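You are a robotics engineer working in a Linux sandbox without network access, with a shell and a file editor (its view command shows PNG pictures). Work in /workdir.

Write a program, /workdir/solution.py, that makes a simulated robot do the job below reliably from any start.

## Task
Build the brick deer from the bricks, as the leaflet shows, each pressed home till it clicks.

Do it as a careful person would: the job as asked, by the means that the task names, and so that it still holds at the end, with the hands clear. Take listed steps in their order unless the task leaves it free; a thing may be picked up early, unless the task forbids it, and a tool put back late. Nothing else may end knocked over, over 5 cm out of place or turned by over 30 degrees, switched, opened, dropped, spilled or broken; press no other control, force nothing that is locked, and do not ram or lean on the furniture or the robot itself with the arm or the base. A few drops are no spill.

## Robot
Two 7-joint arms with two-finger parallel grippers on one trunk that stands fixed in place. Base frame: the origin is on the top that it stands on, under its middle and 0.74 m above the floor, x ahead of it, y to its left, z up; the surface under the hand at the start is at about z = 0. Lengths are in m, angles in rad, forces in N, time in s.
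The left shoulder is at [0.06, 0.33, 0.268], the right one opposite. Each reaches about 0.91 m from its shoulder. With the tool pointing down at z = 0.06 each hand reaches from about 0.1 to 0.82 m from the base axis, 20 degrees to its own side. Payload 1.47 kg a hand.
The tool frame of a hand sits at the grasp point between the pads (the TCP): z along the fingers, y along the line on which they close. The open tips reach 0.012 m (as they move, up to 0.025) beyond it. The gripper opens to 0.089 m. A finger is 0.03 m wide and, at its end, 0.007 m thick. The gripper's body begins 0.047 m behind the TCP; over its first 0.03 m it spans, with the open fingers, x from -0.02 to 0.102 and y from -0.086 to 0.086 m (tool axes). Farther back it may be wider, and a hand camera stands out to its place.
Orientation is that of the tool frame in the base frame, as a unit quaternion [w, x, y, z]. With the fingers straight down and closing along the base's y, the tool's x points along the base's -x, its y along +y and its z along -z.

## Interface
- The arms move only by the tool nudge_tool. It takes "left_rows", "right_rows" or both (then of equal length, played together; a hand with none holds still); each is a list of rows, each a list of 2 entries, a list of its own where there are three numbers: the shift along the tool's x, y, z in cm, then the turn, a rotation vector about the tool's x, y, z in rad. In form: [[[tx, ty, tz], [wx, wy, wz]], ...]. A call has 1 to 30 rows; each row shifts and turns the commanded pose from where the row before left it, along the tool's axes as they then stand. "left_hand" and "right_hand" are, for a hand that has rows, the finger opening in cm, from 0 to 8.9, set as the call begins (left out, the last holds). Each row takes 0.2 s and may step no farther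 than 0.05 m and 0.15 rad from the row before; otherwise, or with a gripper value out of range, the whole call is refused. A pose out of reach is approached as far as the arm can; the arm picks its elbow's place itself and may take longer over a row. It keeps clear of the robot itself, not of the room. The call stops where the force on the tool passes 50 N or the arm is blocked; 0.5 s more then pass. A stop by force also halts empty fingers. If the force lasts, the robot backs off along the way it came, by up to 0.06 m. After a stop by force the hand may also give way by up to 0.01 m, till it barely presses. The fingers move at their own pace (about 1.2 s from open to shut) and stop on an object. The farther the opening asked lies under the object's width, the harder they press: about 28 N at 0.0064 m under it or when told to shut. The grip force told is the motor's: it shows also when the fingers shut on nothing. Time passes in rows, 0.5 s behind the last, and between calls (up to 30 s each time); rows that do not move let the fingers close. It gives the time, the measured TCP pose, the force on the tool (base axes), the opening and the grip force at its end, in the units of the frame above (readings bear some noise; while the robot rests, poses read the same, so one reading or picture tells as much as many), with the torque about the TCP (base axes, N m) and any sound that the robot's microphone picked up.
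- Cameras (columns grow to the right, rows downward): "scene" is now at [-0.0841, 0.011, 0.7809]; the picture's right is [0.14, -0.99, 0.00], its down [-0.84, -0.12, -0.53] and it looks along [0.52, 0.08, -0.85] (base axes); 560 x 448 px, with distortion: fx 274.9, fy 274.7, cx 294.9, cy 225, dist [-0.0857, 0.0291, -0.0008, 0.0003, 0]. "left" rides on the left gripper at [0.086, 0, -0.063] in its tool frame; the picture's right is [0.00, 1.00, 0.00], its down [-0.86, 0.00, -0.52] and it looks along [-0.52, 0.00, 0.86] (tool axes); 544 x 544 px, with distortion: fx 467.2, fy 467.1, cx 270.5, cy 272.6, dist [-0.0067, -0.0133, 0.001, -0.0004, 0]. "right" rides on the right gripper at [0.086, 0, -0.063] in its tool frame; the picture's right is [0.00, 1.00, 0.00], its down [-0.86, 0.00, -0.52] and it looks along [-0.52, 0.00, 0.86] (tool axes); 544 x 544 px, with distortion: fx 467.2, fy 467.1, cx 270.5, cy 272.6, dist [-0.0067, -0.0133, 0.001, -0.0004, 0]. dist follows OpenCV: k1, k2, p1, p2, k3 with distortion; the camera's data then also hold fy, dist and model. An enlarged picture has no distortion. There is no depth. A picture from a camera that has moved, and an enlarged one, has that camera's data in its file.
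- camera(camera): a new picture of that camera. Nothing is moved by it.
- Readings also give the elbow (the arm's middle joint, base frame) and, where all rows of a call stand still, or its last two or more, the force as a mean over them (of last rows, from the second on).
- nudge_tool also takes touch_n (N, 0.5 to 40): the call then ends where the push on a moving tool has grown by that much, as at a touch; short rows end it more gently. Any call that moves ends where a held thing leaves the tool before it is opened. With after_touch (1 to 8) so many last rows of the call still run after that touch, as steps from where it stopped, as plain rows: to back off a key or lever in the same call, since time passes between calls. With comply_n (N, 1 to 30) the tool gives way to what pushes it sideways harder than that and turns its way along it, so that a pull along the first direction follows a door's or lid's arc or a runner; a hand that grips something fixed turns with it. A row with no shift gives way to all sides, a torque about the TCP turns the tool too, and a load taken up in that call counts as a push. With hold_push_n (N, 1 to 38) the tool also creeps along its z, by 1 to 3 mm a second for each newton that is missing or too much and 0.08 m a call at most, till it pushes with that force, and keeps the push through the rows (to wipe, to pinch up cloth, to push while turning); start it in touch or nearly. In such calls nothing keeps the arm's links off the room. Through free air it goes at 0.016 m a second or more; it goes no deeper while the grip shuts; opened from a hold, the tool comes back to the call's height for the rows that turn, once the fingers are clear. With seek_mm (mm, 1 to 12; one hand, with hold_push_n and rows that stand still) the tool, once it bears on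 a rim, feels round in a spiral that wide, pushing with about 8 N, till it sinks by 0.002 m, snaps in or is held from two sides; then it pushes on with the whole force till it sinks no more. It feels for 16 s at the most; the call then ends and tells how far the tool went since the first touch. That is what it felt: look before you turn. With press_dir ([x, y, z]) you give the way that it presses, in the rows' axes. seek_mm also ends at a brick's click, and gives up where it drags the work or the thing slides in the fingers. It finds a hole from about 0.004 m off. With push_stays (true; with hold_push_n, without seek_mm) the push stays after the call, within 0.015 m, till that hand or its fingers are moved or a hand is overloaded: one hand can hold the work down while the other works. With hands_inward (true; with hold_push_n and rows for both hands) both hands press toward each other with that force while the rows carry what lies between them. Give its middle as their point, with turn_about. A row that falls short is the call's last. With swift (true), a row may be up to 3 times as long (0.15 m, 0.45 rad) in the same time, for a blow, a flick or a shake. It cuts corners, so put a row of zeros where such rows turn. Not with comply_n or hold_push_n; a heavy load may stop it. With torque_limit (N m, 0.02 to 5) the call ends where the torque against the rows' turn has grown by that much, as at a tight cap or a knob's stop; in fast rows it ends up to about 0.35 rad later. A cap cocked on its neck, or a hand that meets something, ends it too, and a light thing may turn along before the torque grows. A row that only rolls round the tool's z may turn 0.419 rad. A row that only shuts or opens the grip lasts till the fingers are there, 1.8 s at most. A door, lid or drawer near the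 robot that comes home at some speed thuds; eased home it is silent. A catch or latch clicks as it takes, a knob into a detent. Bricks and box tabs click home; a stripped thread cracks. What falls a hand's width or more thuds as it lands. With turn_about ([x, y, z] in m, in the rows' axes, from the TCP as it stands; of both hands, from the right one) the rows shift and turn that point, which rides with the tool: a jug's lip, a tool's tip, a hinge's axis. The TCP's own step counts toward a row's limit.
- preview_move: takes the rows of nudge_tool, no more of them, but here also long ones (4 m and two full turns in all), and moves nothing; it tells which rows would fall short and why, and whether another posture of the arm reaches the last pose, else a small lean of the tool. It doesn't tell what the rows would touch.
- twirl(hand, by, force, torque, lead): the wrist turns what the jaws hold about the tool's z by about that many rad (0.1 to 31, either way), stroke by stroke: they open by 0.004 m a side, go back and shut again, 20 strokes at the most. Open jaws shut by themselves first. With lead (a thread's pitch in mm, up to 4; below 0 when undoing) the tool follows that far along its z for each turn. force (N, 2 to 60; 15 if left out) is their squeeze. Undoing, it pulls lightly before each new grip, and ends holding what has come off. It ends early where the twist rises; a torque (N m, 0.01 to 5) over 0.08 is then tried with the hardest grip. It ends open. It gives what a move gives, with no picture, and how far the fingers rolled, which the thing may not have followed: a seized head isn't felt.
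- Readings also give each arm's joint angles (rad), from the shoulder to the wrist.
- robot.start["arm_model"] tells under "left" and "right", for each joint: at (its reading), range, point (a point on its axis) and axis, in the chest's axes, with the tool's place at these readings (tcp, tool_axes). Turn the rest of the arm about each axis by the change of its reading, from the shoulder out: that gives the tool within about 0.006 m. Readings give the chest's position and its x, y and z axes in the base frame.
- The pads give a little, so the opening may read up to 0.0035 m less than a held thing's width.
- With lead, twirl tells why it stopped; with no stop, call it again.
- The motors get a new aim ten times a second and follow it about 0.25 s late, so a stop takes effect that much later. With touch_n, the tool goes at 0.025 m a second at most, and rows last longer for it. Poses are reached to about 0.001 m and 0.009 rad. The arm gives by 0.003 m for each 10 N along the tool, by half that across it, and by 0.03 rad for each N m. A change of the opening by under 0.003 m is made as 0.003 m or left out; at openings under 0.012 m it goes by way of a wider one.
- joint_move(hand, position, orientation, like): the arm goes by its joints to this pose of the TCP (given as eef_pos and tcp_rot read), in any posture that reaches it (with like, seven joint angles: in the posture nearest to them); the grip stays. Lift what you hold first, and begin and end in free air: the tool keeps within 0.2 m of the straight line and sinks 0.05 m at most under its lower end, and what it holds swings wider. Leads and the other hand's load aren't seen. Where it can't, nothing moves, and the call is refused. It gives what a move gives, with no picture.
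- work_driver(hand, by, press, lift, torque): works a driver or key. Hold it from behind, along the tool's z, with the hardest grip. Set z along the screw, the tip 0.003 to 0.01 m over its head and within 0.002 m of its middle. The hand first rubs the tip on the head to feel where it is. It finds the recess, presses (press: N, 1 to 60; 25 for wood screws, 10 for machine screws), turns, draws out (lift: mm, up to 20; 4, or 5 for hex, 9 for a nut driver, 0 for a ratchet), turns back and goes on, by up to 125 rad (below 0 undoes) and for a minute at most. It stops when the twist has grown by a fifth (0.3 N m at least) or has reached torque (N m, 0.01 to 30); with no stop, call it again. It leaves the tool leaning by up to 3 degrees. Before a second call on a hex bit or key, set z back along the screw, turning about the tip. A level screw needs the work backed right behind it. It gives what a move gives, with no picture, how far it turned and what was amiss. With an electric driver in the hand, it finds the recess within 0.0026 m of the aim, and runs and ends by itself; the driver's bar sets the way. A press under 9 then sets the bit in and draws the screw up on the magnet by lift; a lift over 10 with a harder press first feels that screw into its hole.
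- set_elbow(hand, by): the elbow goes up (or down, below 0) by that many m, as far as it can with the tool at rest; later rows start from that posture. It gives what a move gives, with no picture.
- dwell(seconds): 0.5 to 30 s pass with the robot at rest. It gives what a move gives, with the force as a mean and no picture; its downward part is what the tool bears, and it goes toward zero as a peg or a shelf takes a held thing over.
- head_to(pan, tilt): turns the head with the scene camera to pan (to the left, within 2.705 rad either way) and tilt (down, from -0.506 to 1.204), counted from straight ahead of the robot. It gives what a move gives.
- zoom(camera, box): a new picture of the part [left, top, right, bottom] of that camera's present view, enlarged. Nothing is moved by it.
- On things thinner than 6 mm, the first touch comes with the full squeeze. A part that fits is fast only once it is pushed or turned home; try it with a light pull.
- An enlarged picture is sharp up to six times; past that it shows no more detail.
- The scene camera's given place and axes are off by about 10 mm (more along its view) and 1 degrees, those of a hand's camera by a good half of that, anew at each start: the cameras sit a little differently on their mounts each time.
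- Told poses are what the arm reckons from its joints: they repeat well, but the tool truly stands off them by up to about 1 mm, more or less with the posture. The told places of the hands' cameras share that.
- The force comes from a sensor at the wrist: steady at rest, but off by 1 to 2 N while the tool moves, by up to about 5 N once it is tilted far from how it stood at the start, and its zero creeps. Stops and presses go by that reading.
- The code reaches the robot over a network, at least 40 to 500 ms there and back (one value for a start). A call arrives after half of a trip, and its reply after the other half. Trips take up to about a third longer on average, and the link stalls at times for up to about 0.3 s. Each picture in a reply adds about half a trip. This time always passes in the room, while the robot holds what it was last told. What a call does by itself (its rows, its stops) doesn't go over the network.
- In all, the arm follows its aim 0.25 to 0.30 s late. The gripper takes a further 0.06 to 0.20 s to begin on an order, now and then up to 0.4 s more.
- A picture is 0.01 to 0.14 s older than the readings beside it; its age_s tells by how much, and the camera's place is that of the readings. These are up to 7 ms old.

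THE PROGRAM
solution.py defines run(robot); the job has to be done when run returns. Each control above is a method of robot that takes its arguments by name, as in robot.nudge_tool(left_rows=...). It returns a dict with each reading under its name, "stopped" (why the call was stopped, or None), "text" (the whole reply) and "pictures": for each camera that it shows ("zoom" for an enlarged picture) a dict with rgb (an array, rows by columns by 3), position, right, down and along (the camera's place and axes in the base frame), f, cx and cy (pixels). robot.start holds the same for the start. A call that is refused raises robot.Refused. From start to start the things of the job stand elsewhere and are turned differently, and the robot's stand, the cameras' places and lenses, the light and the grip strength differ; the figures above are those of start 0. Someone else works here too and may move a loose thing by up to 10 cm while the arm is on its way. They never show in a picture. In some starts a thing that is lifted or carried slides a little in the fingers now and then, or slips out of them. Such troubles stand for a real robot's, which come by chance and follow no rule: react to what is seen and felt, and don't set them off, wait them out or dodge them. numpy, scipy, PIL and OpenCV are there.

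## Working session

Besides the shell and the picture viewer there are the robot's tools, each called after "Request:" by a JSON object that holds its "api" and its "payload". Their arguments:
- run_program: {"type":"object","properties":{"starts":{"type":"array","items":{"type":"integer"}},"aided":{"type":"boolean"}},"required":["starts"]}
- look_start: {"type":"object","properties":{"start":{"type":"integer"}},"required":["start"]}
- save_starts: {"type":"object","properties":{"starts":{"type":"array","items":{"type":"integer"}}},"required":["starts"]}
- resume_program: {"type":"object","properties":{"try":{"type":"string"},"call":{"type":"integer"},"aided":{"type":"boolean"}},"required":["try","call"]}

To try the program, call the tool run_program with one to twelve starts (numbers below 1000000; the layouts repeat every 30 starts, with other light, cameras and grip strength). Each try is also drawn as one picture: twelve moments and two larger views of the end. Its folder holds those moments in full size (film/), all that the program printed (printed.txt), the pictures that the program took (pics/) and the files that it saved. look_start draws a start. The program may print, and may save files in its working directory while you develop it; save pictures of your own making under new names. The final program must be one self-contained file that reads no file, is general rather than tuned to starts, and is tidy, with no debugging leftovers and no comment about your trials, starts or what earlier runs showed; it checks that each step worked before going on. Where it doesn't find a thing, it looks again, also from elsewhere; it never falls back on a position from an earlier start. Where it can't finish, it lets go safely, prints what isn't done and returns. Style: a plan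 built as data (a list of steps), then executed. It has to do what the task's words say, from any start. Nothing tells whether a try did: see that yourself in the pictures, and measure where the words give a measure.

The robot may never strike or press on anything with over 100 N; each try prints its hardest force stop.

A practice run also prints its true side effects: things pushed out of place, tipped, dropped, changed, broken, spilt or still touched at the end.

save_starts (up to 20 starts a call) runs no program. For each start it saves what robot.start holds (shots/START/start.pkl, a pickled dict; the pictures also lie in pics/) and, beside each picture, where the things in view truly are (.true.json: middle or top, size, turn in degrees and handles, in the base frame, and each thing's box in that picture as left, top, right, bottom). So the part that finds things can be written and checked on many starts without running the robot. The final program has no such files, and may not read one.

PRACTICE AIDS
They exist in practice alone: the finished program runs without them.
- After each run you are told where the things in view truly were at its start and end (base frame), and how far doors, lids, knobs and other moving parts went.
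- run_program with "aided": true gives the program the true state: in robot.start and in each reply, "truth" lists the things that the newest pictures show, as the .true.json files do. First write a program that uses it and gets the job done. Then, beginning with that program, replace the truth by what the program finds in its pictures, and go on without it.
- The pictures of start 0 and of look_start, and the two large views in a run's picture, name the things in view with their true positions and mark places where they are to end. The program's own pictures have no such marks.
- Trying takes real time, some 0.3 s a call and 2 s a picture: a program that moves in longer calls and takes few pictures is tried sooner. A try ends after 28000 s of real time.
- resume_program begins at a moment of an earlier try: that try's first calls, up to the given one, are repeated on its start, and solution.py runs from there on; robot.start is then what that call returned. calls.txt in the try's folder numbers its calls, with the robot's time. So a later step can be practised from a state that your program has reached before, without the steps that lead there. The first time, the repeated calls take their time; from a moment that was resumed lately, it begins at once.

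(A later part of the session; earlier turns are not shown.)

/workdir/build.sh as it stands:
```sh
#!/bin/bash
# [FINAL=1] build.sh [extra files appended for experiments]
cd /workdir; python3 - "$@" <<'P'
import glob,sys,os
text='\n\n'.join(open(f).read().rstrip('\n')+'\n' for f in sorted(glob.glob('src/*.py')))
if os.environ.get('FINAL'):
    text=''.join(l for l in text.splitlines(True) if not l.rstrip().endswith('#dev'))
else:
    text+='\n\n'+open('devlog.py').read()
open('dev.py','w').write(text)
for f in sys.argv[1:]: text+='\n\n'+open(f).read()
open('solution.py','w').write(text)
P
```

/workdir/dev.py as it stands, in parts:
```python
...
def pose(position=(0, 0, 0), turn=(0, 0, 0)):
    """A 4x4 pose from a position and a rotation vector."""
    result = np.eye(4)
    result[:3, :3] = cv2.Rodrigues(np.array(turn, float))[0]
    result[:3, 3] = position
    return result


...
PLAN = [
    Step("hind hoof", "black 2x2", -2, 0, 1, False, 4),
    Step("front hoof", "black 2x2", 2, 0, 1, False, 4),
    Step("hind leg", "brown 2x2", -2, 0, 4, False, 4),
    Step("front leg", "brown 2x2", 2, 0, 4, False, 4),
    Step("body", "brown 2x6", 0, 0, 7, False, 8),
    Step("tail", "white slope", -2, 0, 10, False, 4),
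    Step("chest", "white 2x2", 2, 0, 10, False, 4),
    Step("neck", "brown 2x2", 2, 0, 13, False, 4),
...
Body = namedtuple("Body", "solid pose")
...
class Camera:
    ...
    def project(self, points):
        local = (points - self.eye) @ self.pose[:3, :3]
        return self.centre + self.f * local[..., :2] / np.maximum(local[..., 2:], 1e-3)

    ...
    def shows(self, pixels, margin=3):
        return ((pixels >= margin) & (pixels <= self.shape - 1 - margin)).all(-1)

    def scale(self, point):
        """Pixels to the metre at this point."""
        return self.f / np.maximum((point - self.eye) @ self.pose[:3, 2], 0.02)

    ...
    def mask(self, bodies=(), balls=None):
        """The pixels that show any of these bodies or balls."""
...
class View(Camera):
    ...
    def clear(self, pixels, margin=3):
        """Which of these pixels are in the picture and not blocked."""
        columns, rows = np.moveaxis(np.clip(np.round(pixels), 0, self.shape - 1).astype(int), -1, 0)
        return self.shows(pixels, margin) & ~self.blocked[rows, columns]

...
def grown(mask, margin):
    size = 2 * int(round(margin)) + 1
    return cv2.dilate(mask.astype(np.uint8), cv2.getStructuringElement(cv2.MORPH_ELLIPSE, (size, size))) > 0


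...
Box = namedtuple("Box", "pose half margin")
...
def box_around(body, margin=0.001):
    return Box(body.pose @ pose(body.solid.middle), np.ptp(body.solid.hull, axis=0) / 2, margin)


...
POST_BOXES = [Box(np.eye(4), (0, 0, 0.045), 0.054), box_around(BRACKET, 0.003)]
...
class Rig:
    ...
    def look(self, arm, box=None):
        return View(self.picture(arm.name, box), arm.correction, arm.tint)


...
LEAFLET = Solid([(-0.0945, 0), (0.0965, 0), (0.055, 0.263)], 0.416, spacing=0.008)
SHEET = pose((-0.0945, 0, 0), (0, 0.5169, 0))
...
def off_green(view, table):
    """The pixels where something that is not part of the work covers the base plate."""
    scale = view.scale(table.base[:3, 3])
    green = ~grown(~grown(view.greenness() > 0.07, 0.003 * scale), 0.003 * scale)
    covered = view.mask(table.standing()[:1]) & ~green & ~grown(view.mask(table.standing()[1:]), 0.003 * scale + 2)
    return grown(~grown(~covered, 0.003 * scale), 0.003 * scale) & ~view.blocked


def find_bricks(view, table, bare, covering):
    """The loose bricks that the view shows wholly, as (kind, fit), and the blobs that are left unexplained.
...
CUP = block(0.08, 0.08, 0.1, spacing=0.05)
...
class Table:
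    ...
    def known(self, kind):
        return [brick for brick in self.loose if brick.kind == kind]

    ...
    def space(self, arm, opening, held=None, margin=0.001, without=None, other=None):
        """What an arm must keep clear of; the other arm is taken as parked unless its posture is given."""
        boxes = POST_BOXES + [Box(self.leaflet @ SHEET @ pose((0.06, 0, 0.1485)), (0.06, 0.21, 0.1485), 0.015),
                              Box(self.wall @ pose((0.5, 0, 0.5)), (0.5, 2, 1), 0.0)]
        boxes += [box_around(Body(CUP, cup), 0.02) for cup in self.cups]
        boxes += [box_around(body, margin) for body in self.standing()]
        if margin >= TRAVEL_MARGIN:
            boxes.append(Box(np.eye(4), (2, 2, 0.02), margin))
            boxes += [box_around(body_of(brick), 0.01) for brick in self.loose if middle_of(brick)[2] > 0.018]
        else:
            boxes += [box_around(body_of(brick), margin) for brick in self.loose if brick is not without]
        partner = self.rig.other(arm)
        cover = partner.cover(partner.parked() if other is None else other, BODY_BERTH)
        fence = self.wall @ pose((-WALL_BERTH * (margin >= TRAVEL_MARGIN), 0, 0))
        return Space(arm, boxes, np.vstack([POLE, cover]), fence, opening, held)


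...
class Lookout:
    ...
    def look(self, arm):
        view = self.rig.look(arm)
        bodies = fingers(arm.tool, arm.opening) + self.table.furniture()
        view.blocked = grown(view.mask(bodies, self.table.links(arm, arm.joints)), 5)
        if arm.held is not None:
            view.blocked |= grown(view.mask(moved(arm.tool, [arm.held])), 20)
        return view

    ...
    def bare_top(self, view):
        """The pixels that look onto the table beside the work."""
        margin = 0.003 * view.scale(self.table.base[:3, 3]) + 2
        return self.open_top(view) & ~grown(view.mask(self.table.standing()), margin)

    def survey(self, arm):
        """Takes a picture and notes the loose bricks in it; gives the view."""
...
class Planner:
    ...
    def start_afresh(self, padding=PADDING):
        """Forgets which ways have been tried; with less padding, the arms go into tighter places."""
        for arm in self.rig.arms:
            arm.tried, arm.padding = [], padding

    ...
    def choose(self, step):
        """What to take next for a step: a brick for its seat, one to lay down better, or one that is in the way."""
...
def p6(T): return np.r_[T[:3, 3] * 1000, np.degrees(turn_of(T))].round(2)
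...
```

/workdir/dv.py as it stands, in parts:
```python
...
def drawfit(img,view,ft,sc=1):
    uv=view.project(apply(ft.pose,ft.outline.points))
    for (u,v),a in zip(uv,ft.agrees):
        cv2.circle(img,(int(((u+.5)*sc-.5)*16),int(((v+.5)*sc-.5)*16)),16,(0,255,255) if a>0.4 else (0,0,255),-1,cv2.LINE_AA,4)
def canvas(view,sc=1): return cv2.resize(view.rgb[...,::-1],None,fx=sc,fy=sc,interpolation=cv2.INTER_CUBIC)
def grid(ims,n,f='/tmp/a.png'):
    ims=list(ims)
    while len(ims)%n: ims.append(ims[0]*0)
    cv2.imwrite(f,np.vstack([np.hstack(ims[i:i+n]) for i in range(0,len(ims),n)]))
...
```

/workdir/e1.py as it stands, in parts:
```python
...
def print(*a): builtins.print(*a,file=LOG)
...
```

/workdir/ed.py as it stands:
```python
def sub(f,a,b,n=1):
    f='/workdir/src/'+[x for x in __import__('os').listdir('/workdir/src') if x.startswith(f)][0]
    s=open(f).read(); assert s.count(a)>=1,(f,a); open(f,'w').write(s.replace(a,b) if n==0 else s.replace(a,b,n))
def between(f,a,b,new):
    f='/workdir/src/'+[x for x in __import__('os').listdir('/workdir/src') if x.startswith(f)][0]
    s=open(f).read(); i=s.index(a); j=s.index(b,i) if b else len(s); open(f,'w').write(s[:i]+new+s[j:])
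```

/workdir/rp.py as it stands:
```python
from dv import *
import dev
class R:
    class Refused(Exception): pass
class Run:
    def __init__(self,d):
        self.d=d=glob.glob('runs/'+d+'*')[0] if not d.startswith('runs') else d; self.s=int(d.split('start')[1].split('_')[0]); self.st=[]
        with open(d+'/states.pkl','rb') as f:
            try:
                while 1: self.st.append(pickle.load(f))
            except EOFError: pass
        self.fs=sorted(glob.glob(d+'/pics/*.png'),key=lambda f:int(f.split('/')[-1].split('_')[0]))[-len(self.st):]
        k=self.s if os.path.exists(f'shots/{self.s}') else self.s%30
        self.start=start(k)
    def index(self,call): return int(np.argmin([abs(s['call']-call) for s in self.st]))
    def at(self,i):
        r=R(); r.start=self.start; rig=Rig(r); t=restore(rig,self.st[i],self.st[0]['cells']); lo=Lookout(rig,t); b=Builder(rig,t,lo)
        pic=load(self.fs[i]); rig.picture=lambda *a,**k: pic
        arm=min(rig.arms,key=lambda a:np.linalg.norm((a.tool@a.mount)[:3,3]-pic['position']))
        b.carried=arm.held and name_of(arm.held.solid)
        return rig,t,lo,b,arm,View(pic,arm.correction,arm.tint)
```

View /tmp/a.png

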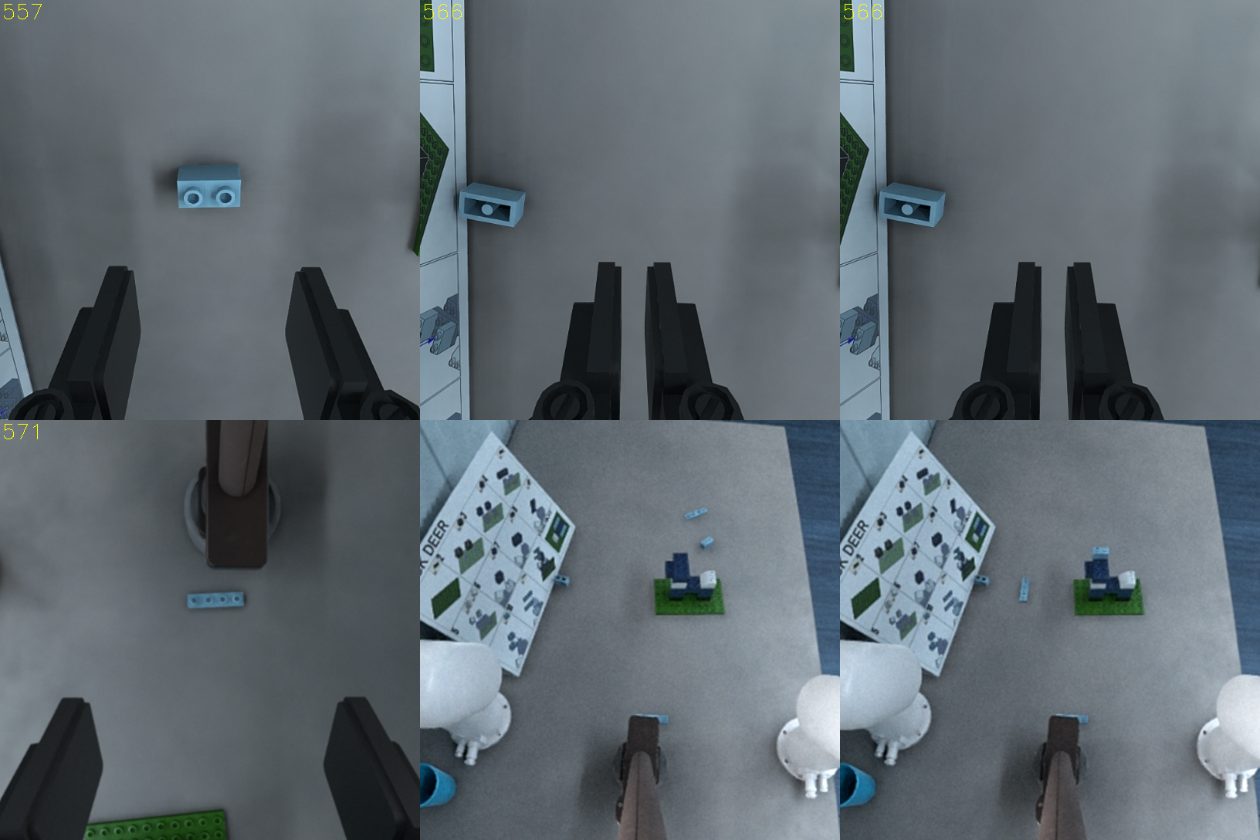

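```bash
cd /workdir && cat src/55*.py
```

```text
# ---------------------------------------------------------------- finding loose bricks

SHAPES = {kind.solid: kind.symmetry for kind in KINDS.values()}
KIND_NAMES = {(kind.solid, kind.colour): name for name, kind in KINDS.items()}
LEVEL = (0.002, 0.002, 0.002, 1e-5, 1e-5, 0.03)
ON_TABLE = (0.004, 0.004, 0.0004, 0.002, 0.002, 0.12)
PROPPED = (0.004, 0.004, 0.001, 0.06, 0.06, 0.12)
TILTS = np.array(list(itertools.product((0, -1, 1), (0, -1, 1), (0, -0.5, 0.5))))


def lies_flat(frame):
    """Whether a brick in this pose is upright on the table."""
    return frame[2, 2] > 0.999 and abs(frame[2, 3]) < 0.003


def fit_lying(view, solid, frame, reach, covers):
    """Fits a brick that lies on any of its faces; unless it is upright on the table, it may be tilted."""
    level = pose(apply(frame, solid.middle))
    body = Body(solid, inverse(level) @ frame)
    found = fit(view, [body], level, ON_TABLE if lies_flat(frame) else PROPPED, reach, covers)
    return found._replace(pose=found.pose @ body.pose)


def main_directions(view, pixels):
    """The likeliest directions on the table, up to a quarter turn, of the edges at these pixels."""
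    xx, xy, yy = view.tensor[pixels[:, 1], pixels[:, 0]].T
    angle = np.arctan2(2 * xy, xx - yy) / 2
    along = view.ground(pixels + np.c_[-np.sin(angle), np.cos(angle)], 0.015) - view.ground(pixels, 0.015)
    yaws = np.arctan2(along[:, 1], along[:, 0])
    weights = np.minimum(np.sqrt(xx + yy), 12 * view.noise) ** 2
    trials = np.radians(np.arange(90))
    votes = np.exp(6 * (np.cos(4 * (yaws - trials[:, None])) - 1)) @ weights
    peaks = np.flatnonzero((votes >= np.roll(votes, 1)) & (votes > np.roll(votes, -1)) & (votes > 0.55 * votes.max()))
    return trials[peaks[np.argsort(-votes[peaks])][:2]]


def slide_into(view, solid, frame, blob):
    """Slides a solid's outline about inside a blob's bounds: the best merit and the pose that has it."""
    scale = view.scale(frame[:3, 3])
    corners = view.project(apply(frame, solid.hull))
    low = blob.min(0) - corners.min(0) - 0.005 * scale
    high = blob.max(0) - corners.max(0) + 0.005 * scale
    if (high < low).any():
        return -np.inf, frame
    step = max(1.5, 0.0012 * scale)
    shifts = np.dstack(np.meshgrid(*map(np.arange, low, high + step, (step, step)))).reshape(-1, 2)
    lines = outline(view, [Body(solid, np.eye(4))], frame)
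    placed = apply(frame, lines.points[::2])
    normals = view.normals(placed, lines.tangents[::2] @ frame[:3, :3].T)
    strength = view.edge_strength(view.project(placed) + shifts[:, None], normals) ** 2
    merits = (strength / (strength + 20) - 0.25).sum(1)
    middle = apply(frame, solid.middle)
    return merits.max(), pose(view.ground(view.project(middle) + shifts[merits.argmax()], middle[2]) - middle) @ frame


def propped_up(view, solid, frame, floor):
    """Tilts a pose, in ever finer steps, to where it fits best: the brick may lean on something or lie on it."""
    for step in (0.3, 0.2, 0.1, 0.05):
        bounds = view.project(apply(frame, solid.hull))
        trials = [grounded(solid, tipped(solid, frame, step * turn), floor) for turn in TILTS]
        frame = max((slide_into(view, solid, trial, bounds) for trial in trials), key=lambda pair: pair[0])[1]
    return frame


def merit(found):
    return (found.agrees - 0.3).sum()


def clearly_better(other, found):
    return merit(other) > merit(found) + 0.15 * abs(merit(found)) + 2


def convincing(found):
    """Whether a loose brick's fit is good enough; a tumbled one has more poses that may fit by chance."""
    return found.support > (0.42 if lies_flat(found.pose) else 0.56)


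def colour_name(colours):
    red, green, blue = colours.T
    warmth, warmer = np.percentile((red - blue) / (red + blue + 0.1), (50, 75))
    yellowness = np.mean((green - blue) / (green + blue + 0.1) - (red - green) / (red + green + 0.1))
    if warmth > 0.12 and yellowness > 0.015 + 0.12 * warmth:
        return "beige"
    if warmth > 0.12 or warmer - 3 * yellowness > 0.15:
        return "brown"
    return "white" if np.percentile(colours.mean(1), (15, 85)).mean() > 0.7 else "black"


def colours_of(view, body, background):
    """The colours that a brick may have, judged against the table's; a fallen one may show shaded parts."""
    colours = view.smooth[~grown(~view.mask([body]), 1.5) & ~view.blocked] / background
    if len(colours) < 20:
        return []
    lit = colours[colours.sum(1) >= np.percentile(colours.sum(1), 65)]
    return [colour_name(colours)] if lies_flat(body.pose) else [colour_name(lit), colour_name(colours)]


def table_colour(view, inside, bare):
    """The colour of the bare table round about these pixels, or None."""
    scale = view.scale(view.ground(np.argwhere(inside).mean(0)[::-1]))
    distance = cv2.distanceTransform(np.uint8(~inside), cv2.DIST_L2, 3) / scale
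    for reach in (0.014, 0.08):
        around = bare & (distance > 0.004) & (distance < reach)
        if around.sum() > 30:
            return np.median(view.smooth[around], axis=0) + 1
    return None


def likely_bricks(view, table, blob, background):
    """The likeliest kinds and poses for a brick in a blob; only a kind that has been dropped may be tumbled."""
    placings = table.placings(view.ground(blob.mean(0), 0.012), main_directions(view, blob))
    guesses = [(*slide_into(view, solid, frame, blob), solid) for solid, frame in placings]
    guesses = sorted((guess for guess in guesses if guess[0] > 0), key=lambda guess: -guess[0])
    result, wanted = [], 4 + len(guesses) // 8
    for value, frame, solid in guesses[:2 * wanted]:
        if len(result) < wanted and value > 0.3 * guesses[0][0]:
            names = [KIND_NAMES.get((solid, colour)) for colour in colours_of(view, Body(solid, frame), background)]
            names = [name for name in names if table.steps_for(name) and (name in table.fallen or lies_flat(frame))]
            result += [(name, frame) for name in names[:1]]
    return result


def explain(view, table, blob, background):
    """The kind of brick and the fit that explain most of a blob's edges, or None."""

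    def best_fit(guesses):
        fits = [(name, fit_lying(view, KINDS[name].solid, frame, NEAR_EDGE, table.standing()))
                for name, frame in guesses]
        return max(fits, key=lambda pair: merit(pair[1]), default=None)

    guesses = likely_bricks(view, table, blob, background)
    best = best_fit(guesses)
    if best is None:
        return None
    best = best_fit((best[0], best[1].pose @ pose((shift, 0, 0))) for shift in (0, -PITCH, PITCH))
    if best[1].support > 0.75 or np.linalg.norm(best[1].pose[:3, 3] - view.eye) > 0.35:
        return best
    fallen = [guess for guess in guesses if guess[0] in table.fallen][:4]
    other = best_fit((name, propped_up(view, KINDS[name].solid, frame, floor))
                     for name, frame in fallen for floor in (0, BASE_TOP))
    return other if other is not None and clearly_better(other[1], best[1]) else best


def perch_guesses(view, table, kind):
    """The likeliest poses, each with its floor, for a brick that hides studs of the work from the view."""
    solid, guesses = KINDS[kind].solid, []
    work = fit(view, table.work(), table.base, LEVEL, 0.004)
    rims = apply(table.base, work.outline.points)
    for studs in table.ledges():
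        own = (np.linalg.norm(rims - studs[:, None], axis=2) < STUD_RADIUS + 0.0003) & (work.outline.ranks == STUD_RIM)
        log("   ledge", round(studs[0, 2], 3), (own @ work.agrees / np.maximum(own.sum(1), 1)).round(2), own.sum(1))  #dev
        missing = studs[(own.sum(1) > 5) & (own @ work.agrees < 0.4 * own.sum(1))]
        if len(missing):
            about = missing[:, None] + (solid.size.max() / 2 + 0.012) * circle(8) + (0, 0, BRICK / 2)
            bounds, floor = view.project(about.reshape(-1, 3)), studs[0, 2]
            rests = [rest for yaw in np.arange(15) * np.pi / 30 for rest in lying_poses(kind, missing.mean(0), yaw)]
            guesses += [(*slide_into(view, solid, raised(rest, floor), bounds), floor) for rest in rests]
    return [guess[1:] for guess in sorted(guesses, key=lambda guess: -guess[0])[:5] if guess[0] > 0]


def find_perched(view, table, kind):
    """The pose of a fallen brick of this kind that may have stayed on top of the work, or None."""
    solid, guesses = KINDS[kind].solid, perch_guesses(view, table, kind)
    if not guesses:
        return None
    tilted = [propped_up(view, solid, frame, floor - sunk) for frame, floor in guesses for sunk in (0, STUD_HEIGHT)]
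    level, other = (max((fit_lying(view, solid, frame, NEAR_EDGE, table.standing()) for frame in frames), key=merit)
                    for frames in ([frame for frame, _ in guesses], tilted))
    log("   perched", p6(inverse(table.base) @ level.pose), round(level.support, 2), p6(inverse(table.base) @ other.pose), round(other.support, 2))  #dev
    return (other if clearly_better(other, level) else level).pose


def sharp_edges(view):
    """The pixels on edges that are sharper than a shadow's."""
    ridges = cv2.morphologyEx(view.slope, cv2.MORPH_TOPHAT, cv2.getStructuringElement(cv2.MORPH_ELLIPSE, (7, 7)))
    return ridges > 2.5 * view.noise + 0.006 * view.smooth.mean(2)


def off_green(view, table):
    """The pixels where something that is not part of the work covers the base plate."""
    scale = view.scale(table.base[:3, 3])
    green = ~grown(~grown(view.greenness() > 0.07, 0.003 * scale), 0.003 * scale)
    covered = view.mask(table.standing()[:1]) & ~green & ~grown(view.mask(table.standing()[1:]), 0.003 * scale + 2)
    return grown(~grown(~covered, 0.003 * scale), 0.003 * scale) & ~view.blocked


def find_bricks(view, table, bare, covering):
    """The loose bricks that the view shows wholly, as (kind, fit), and the blobs that are left unexplained.

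    bare: the pixels that look onto the open table; covering: those where something lies on the base plate.
    """
    scale = view.scale(view.ground(view.centre))
    edges = bare & sharp_edges(view) | covering
    busy = binary_fill_holes(~grown(~grown(edges, 0.004 * scale), 0.004 * scale))
    busy &= bare | grown(covering, 0.006 * scale)
    bare = bare & ~grown(busy, 0.004 * scale)
    least = (0.009 * scale) ** 2
    waiting, found, left = blobs(busy, least), [], []
    while waiting:
        blob = waiting.pop()
        whole = np.zeros_like(busy)
        whole[blob[:, 1], blob[:, 0]] = True
        background, best = table_colour(view, whole, bare), None
        if background is not None and np.ptp(view.ground(blob), axis=0).max() < 0.22:
            best = explain(view, table, blob, background)
        if best is None or not convincing(best[1]):
            left.append(blob)
            continue
        body = Body(KINDS[best[0]].solid, best[1].pose)
        halo = grown(view.mask([body]), 0.003 * view.scale(body.pose[:3, 3]) + 1)
        rest = blobs(whole & ~halo, least)
        cut = not view.clear(np.argwhere(grown(whole, 0.002 * scale))[:, ::-1]).all()
        may_be_longer = cut and rest and KINDS[best[0]].colour in ("brown", "beige")
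        covered = view.clear(np.argwhere(halo)[:, ::-1]).mean() < 0.98
        if may_be_longer or covered or (whole & halo).sum() < 0.5 * halo.sum():
            left.append(blob)
        else:
            found.append(best)
            waiting += rest
    return found, left
```

```bash
cd /workdir && python3 - <<'P'
from ed import *
sub('55','''        covered = view.clear(np.argwhere(halo)[:, ::-1]).mean() < 0.98
''','''        covered = view.clear(np.argwhere(halo)[:, ::-1]).mean() < (0.7 if best[0] in table.fallen else 0.98)
''')
P
./build.sh; cat > t56.py <<'P'
from rp import *
import dev
r=Run('runs/040_start167'); P=np.array((0.40,0.225,0.012)); n=0
for i,s in enumerate(r.st):
    if not 560<s['call']<820 or 'scene' in r.fs[i] or 'zoom' in r.fs[i]: continue
    rig,t,lo,b,arm,view=r.at(i); px=view.project(P)
    if not view.shows(px,15): continue
    view=lo.look(arm); bare=lo.bare_top(view)
    found,left=find_bricks(view,t,bare,off_green(view,t))
    near=[(k,p6(f.pose),round(f.support,2)) for k,f in found if np.linalg.norm(f.pose[:2,3]-P[:2])<0.05]
    print(s['call'],(view.eye-P).round(2),near,[len(x) for x in left if np.linalg.norm(x.mean(0)-px)<0.04*view.scale(P)])
print(p6(t.leaflet))
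P
python3 t56.py
```

```text
566 [ 0.07 -0.08  0.2 ] [] [7745]
576 [ 0.11 -0.09  0.4 ] [] [2350]
584 [ 0.21 -0.32  0.38] [] [1036]
588 [-0.05  0.03  0.2 ] [] [8616]
592 [-0.03 -0.09  0.38] [] []
602 [0.2  0.05 0.2 ] [] []
625 [ 0.17 -0.08  0.38] [] [2356]
627 [-0.11  0.03  0.22] [] []
629 [-0.09 -0.09  0.38] [] []
668 [-0.14 -0.02  0.2 ] [] [5269]
673 [-0.15 -0.06  0.41] [('beige 1x2', array([400.06, 221.22,  23.34, 139.07, 113.8 ,   1.28]), 0.93)] []
678 [-0.14 -0.02  0.2 ] [] [5181]
680 [-0.11 -0.11  0.38] [] []
685 [-0.11  0.04  0.22] [] []
690 [-0.03 -0.19  0.38] [('beige 1x2', array([399.8 , 219.49,  23.37, 138.77, 114.26,   1.32]), 0.77)] []
697 [-0.15 -0.33  0.38] [] []
699 [ 0.05 -0.35  0.36] [] [1056]
718 [0.05 0.01 0.22] [] [7353]
721 [-0.23  0.03  0.38] [] []
723 [-0.14 -0.02  0.2 ] [] [5222]
733 [-0.16 -0.02  0.2 ] [] [5341]
735 [-0.13 -0.09  0.38] [] []
739 [-0.02  0.07  0.2 ] [] []
746 [-0.   -0.04  0.2 ] [] [7701]
751 [ 0.23 -0.34  0.38] [] [662]
755 [-0.05  0.05  0.2 ] [] [9087]
759 [0.21 0.09 0.38] [] []
761 [ 0.05 -0.35  0.36] [] [1046]
765 [-0.06 -0.08  0.2 ] [] [6509]
781 [-0.15  0.04  0.41] [] []
787 [-0.14 -0.02  0.2 ] [] [5240]
789 [-0.09 -0.16  0.38] [] [2264]
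797 [-0.11  0.04  0.41] [] []
800 [ 0.07 -0.04  0.2 ] [] [6875]
803 [0.01 0.01 0.41] [] []
805 [0.04 0.07 0.2 ] [] [10496]
807 [-0.01 -0.    0.41] [] []
812 [-0.14 -0.02  0.2 ] [] [5248]
818 [ 0.15 -0.15  0.41] [] [1700]
[382.53 343.26   0.     0.     0.    82.05]
```

```bash
cd /workdir && cat > t57.py <<'P'
from rp import *
import dev
r=Run('runs/040_start167'); P=np.array((0.40,0.22,0.012)); ims=[]
for c in (566,588,592,668,746,800,805,807):
    rig,t,lo,b,arm,view=r.at(r.index(c)); px=view.project(P)
    view=lo.look(arm); bare=lo.bare_top(view); got=[]; ex=dev.explain
    def spy(v,tt,blob,bg):
        res=ex(v,tt,blob,bg); got.append((blob,res)); return res
    dev.explain=spy; found,left=find_bricks(view,t,bare,off_green(view,t)); dev.explain=ex
    im=canvas(view).copy(); im[view.blocked]=(im[view.blocked]*np.array([1,1,1.5])).clip(0,255)
    for blob,res in got:
        if np.linalg.norm(blob.mean(0)-px)<0.04*view.scale(P):
            print(c,len(blob),res and (res[0],p6(res[1].pose),round(res[1].support,2)))
            if res: drawfit(im,view,res[1])
    h=int(0.05*view.scale(P)); x,y=(px+200).astype(int); im=np.pad(im,((200,200),(200,200),(0,0)))
    ims.append(cv2.resize(im[y-h:y+h,x-h:x+h],(300,300)))
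grid(ims,4)
P
python3 t57.py
```

```text
668 5269 ('beige 1x2', array([397.28, 220.77,  23.4 , 138.84, 114.27,   0.36]), 0.9)
746 7701 ('beige 1x2', array([ 397.13,  220.54,   23.66, -138.61, -114.29,    0.26]), 0.94)
800 6875 ('beige 1x2', array([ 398.8 ,  221.45,   23.68, -139.28, -113.21,   -0.3 ]), 0.93)
```

View /tmp/a.png

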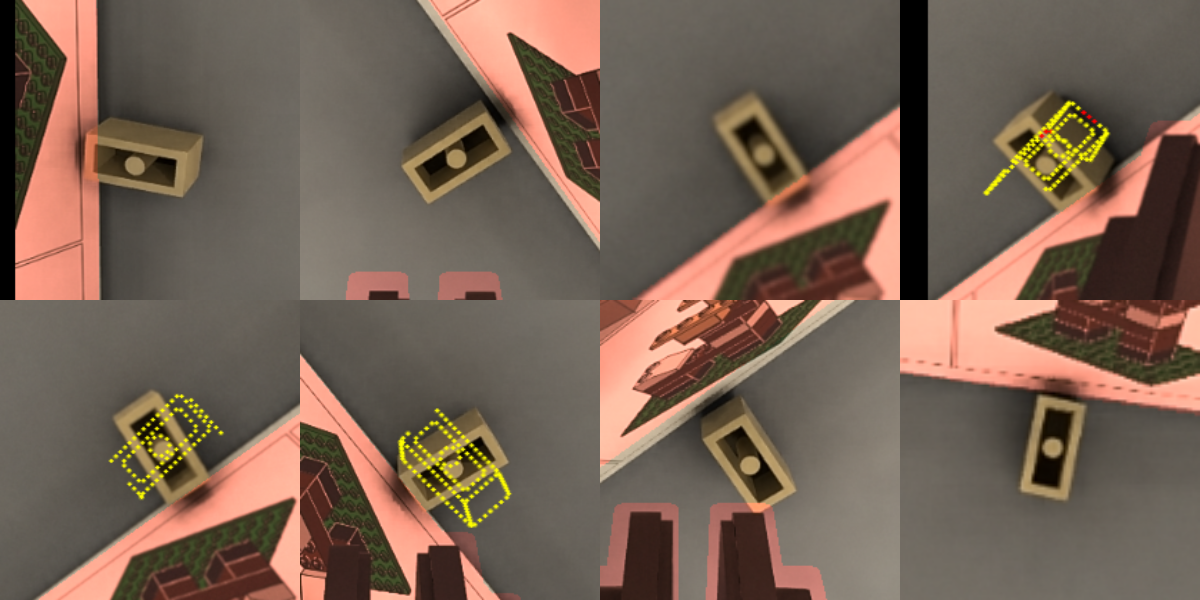

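```bash
cd /workdir && python3 - <<'P'
from ed import *
sub('55','''    busy &= bare | grown(covering, 0.006 * scale)
''','''    busy &= bare | grown(covering, 0.006 * scale)
    leaflet_rim = grown(view.mask([Body(LEAFLET, table.leaflet)]), 0.009 * scale + 5)
    busy &= grown(~grown(~busy, 0.004 * scale), 0.004 * scale) | ~leaflet_rim
''')
sub('60','''        boxes = POST_BOXES + [Box(self.leaflet @ SHEET @ pose((0.06, 0, 0.1485)), (0.06, 0.21, 0.1485), 0.015),
                              Box(self.wall @ pose((0.5, 0, 0.5)), (0.5, 2, 1), 0.0)]
        boxes += [box_around(Body(CUP, cup), 0.02) for cup in self.cups]
''','''        berth = 0.003 + 3 * arm.padding
        boxes = POST_BOXES + [Box(self.leaflet @ SHEET @ pose((0.06, 0, 0.1485)), (0.06, 0.21, 0.1485), berth),
                              Box(self.wall @ pose((0.5, 0, 0.5)), (0.5, 2, 1), 0.0)]
        boxes += [box_around(Body(CUP, cup), berth + 0.005) for cup in self.cups]
''')
P
./build.sh; python3 t56.py | awk '{printf "%s ", ($0~/beige/)?$1"+":$1"-"}'; echo; cat > t58.py <<'P'
from rp import *
import dev
def show(pl,st):
    pl.start_afresh()
    try: tk=pl.choose(st); print(tk.brick.kind,tk.arm.name,'pad',tk.arm.padding,tk.grip.face,tk.grip.width,p6(tk.approach.goal),round(tk.approach.cost,2),tk.approach.joints.round(2))
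    except Setback as e: print(e)
r=Run('runs/040_start167'); rig,t,lo,b,arm,view=r.at(r.index(746)); lo.survey(arm); print([(x.kind,p6(x.pose)) for x in t.known('beige 1x2')]); show(b.planner,PLAN[11])
r=Run('runs/040_start155'); rig,t,lo,b,arm,view=r.at(len(r.st)-1); lo.survey(arm); print([(x.kind,p6(x.pose)) for x in t.known('white 2x2')],p6(t.leaflet),[p6(c) for c in t.cups],p6(t.wall)); show(b.planner,PLAN[6])
P
python3 t58.py; awk '/STEP front hoof/{p=1} /STEP hind leg/{p=0} p' runs/040_start157/log.txt | grep "take\|REFUSED\|SETBACK\|travel" | cut -c1-140 | head -40
```

```text
566+ 576+ 584- 588+ 592+ 602- 625+ 627+ 629+ 668+ 673+ 678+ 680+ 685+ 690+ 697- 699- 718+ 721+ 723+ 733+ 735+ 739- 746+ 751- 755+ 759- 761- 765- 781+ 787+ 789+ 797+ 800+ 803+ 805- 807+ 812+ 818+ [382.53- 
[('beige 1x2', array([ 397.13,  220.54,   23.65, -138.67, -114.34,    0.17]))]
beige 1x2 left pad 0.004 (1, 0, 0) 0.0156 [ 394.78  208.72   30.26 -102.45  124.24   20.77] 1.35 [ 0.55 -0.05  0.05  2.47 -0.46  0.94 -0.85]
[('white 2x2', array([157.54, 245.73,   0.05,   0.01,  -0.01,  40.12]))] [424.6  336.67   0.     0.     0.    88.62] [array([-76.66, 376.28,   0.  ,   0.  ,   0.  ,   0.  ])] [415.36 469.76   0.     0.     0.    90.77]
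white 2x2 right pad 0.0 (0, 0, -1) 0.0315 [ 162.5   239.84   29.93 -151.96   70.66   30.8 ] 2.31 [ 1.35  0.35 -0.07  2.03  0.63  0.64  1.67]
  travel right 1 0.07 [0.0334 0.0339]
 take black 2x2 right [  3.72 172.75  -0.03   0.     0.     3.68] (0, 0, -1) to (0, 0, -1) lean -0.55 0.032 3.7
  travel right 2 0.04 [0.0096 0.0104]
REFUSED [ 1.059  0.791  1.157  1.838 -1.154  1.539 -0.586] [ 1.0716  0.1786  0.6719  2.2271 -0.9545  1.3643  0.0977]
REFUSED [ 1.059  0.791  1.157  1.838 -1.154  1.539 -0.586] [ 1.0716  0.1786  0.6719  2.2271 -0.9545  1.3643  0.0977]
REFUSED [ 1.059  0.791  1.157  1.838 -1.154  1.539 -0.586] [ 1.0716  0.1786  0.6719  2.2271 -0.9545  1.3643  0.0977]
REFUSED [ 1.059  0.791  1.157  1.838 -1.154  1.539 -0.586] [ 1.0716  0.1786  0.6719  2.2271 -0.9545  1.3643  0.0977]
REFUSED [ 1.059  0.791  1.157  1.838 -1.154  1.539 -0.586] [ 1.0716  0.1786  0.6719  2.2271 -0.9545  1.3643  0.0977]
REFUSED [ 1.059  0.791  1.157  1.838 -1.154  1.539 -0.586] [ 1.0716  0.1786  0.6719  2.2271 -0.9545  1.3643  0.0977]
SETBACK there is no clear way for the right arm
REFUSED [ 1.059  0.791  1.157  1.838 -1.154  1.539 -0.586] [ 1.0716  0.1786  0.6719  2.2271 -0.9545  1.3643  0.0977]
REFUSED [ 1.059  0.791  1.157  1.838 -1.154  1.539 -0.586] [ 1.0716  0.1786  0.6719  2.2271 -0.9545  1.3643  0.0977]
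REFUSED [ 1.059  0.791  1.157  1.838 -1.154  1.539 -0.586] [ 1.0716  0.1786  0.6719  2.2271 -0.9545  1.3643  0.0977]
REFUSED [ 1.059  0.791  1.157  1.838 -1.154  1.539 -0.586] [ 1.0716  0.1786  0.6719  2.2271 -0.9545  1.3643  0.0977]
REFUSED [ 1.059  0.791  1.157  1.838 -1.154  1.539 -0.586] [ 1.0716  0.1786  0.6719  2.2271 -0.9545  1.3643  0.0977]
REFUSED [ 1.059  0.791  1.157  1.838 -1.154  1.539 -0.586] [ 1.0716  0.1786  0.6719  2.2271 -0.9545  1.3643  0.0977]
SETBACK there is no clear way for the right arm
REFUSED [ 1.059  0.791  1.157  1.838 -1.154  1.539 -0.586] [ 1.0716  0.1786  0.6719  2.2271 -0.9545  1.3643  0.0977]
REFUSED [ 1.059  0.791  1.157  1.838 -1.154  1.539 -0.586] [ 1.0716  0.1786  0.6719  2.2271 -0.9545  1.3643  0.0977]
REFUSED [ 1.059  0.791  1.157  1.838 -1.154  1.539 -0.586] [ 1.0716  0.1786  0.6719  2.2271 -0.9545  1.3643  0.0977]
REFUSED [ 1.059  0.791  1.157  1.838 -1.154  1.539 -0.586] [ 1.0716  0.1786  0.6719  2.2271 -0.9545  1.3643  0.0977]
REFUSED [ 1.059  0.791  1.157  1.838 -1.154  1.539 -0.586] [ 1.0716  0.1786  0.6719  2.2271 -0.9545  1.3643  0.0977]
REFUSED [ 1.059  0.791  1.157  1.838 -1.154  1.539 -0.586] [ 1.0716  0.1786  0.6719  2.2271 -0.9545  1.3643  0.0977]
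SETBACK there is no clear way for the right arm
REFUSED [ 1.059  0.791  1.157  1.838 -1.154  1.539 -0.586] [ 1.0716  0.1786  0.6719  2.2271 -0.9545  1.3643  0.0977]
REFUSED [ 1.059  0.791  1.157  1.838 -1.154  1.539 -0.586] [ 1.0716  0.1786  0.6719  2.2271 -0.9545  1.3643  0.0977]
REFUSED [ 1.059  0.791  1.157  1.838 -1.154  1.539 -0.586] [ 1.0716  0.1786  0.6719  2.2271 -0.9545  1.3643  0.0977]
REFUSED [ 1.059  0.791  1.157  1.838 -1.154  1.539 -0.586] [ 1.0716  0.1786  0.6719  2.2271 -0.9545  1.3643  0.0977]
REFUSED [ 1.059  0.791  1.157  1.838 -1.154  1.539 -0.586] [ 1.0716  0.1786  0.6719  2.2271 -0.9545  1.3643  0.0977]
SETBACK there is no clear way for the right arm
REFUSED [ 1.059  0.791  1.157  1.838 -1.154  1.539 -0.586] [ 1.0716  0.1786  0.6719  2.2271 -0.9545  1.3643  0.0977]
REFUSED [ 1.059  0.791  1.157  1.838 -1.154  1.539 -0.586] [ 1.0716  0.1786  0.6719  2.2271 -0.9545  1.3643  0.0977]
REFUSED [ 1.059  0.791  1.157  1.838 -1.154  1.539 -0.586] [ 1.0716  0.1786  0.6719  2.2271 -0.9545  1.3643  0.0977]
REFUSED [ 1.059  0.791  1.157  1.838 -1.154  1.539 -0.586] [ 1.0716  0.1786  0.6719  2.2271 -0.9545  1.3643  0.0977]
REFUSED [ 1.059  0.791  1.157  1.838 -1.154  1.539 -0.586] [ 1.0716  0.1786  0.6719  2.2271 -0.9545  1.3643  0.0977]
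REFUSED [ 1.059  0.791  1.157  1.838 -1.154  1.539 -0.586] [ 1.0716  0.1786  0.6719  2.2271 -0.9545  1.3643  0.0977]
SETBACK there is no clear way for the right arm
REFUSED [ 1.059  0.791  1.157  1.838 -1.154  1.539 -0.586] [ 1.0716  0.1786  0.6719  2.2271 -0.9545  1.3643  0.0977]
REFUSED [ 1.059  0.791  1.157  1.838 -1.154  1.539 -0.586] [ 1.0716  0.1786  0.6719  2.2271 -0.9545  1.3643  0.0977]
REFUSED [ 1.059  0.791  1.157  1.838 -1.154  1.539 -0.586] [ 1.0716  0.1786  0.6719  2.2271 -0.9545  1.3643  0.0977]
```

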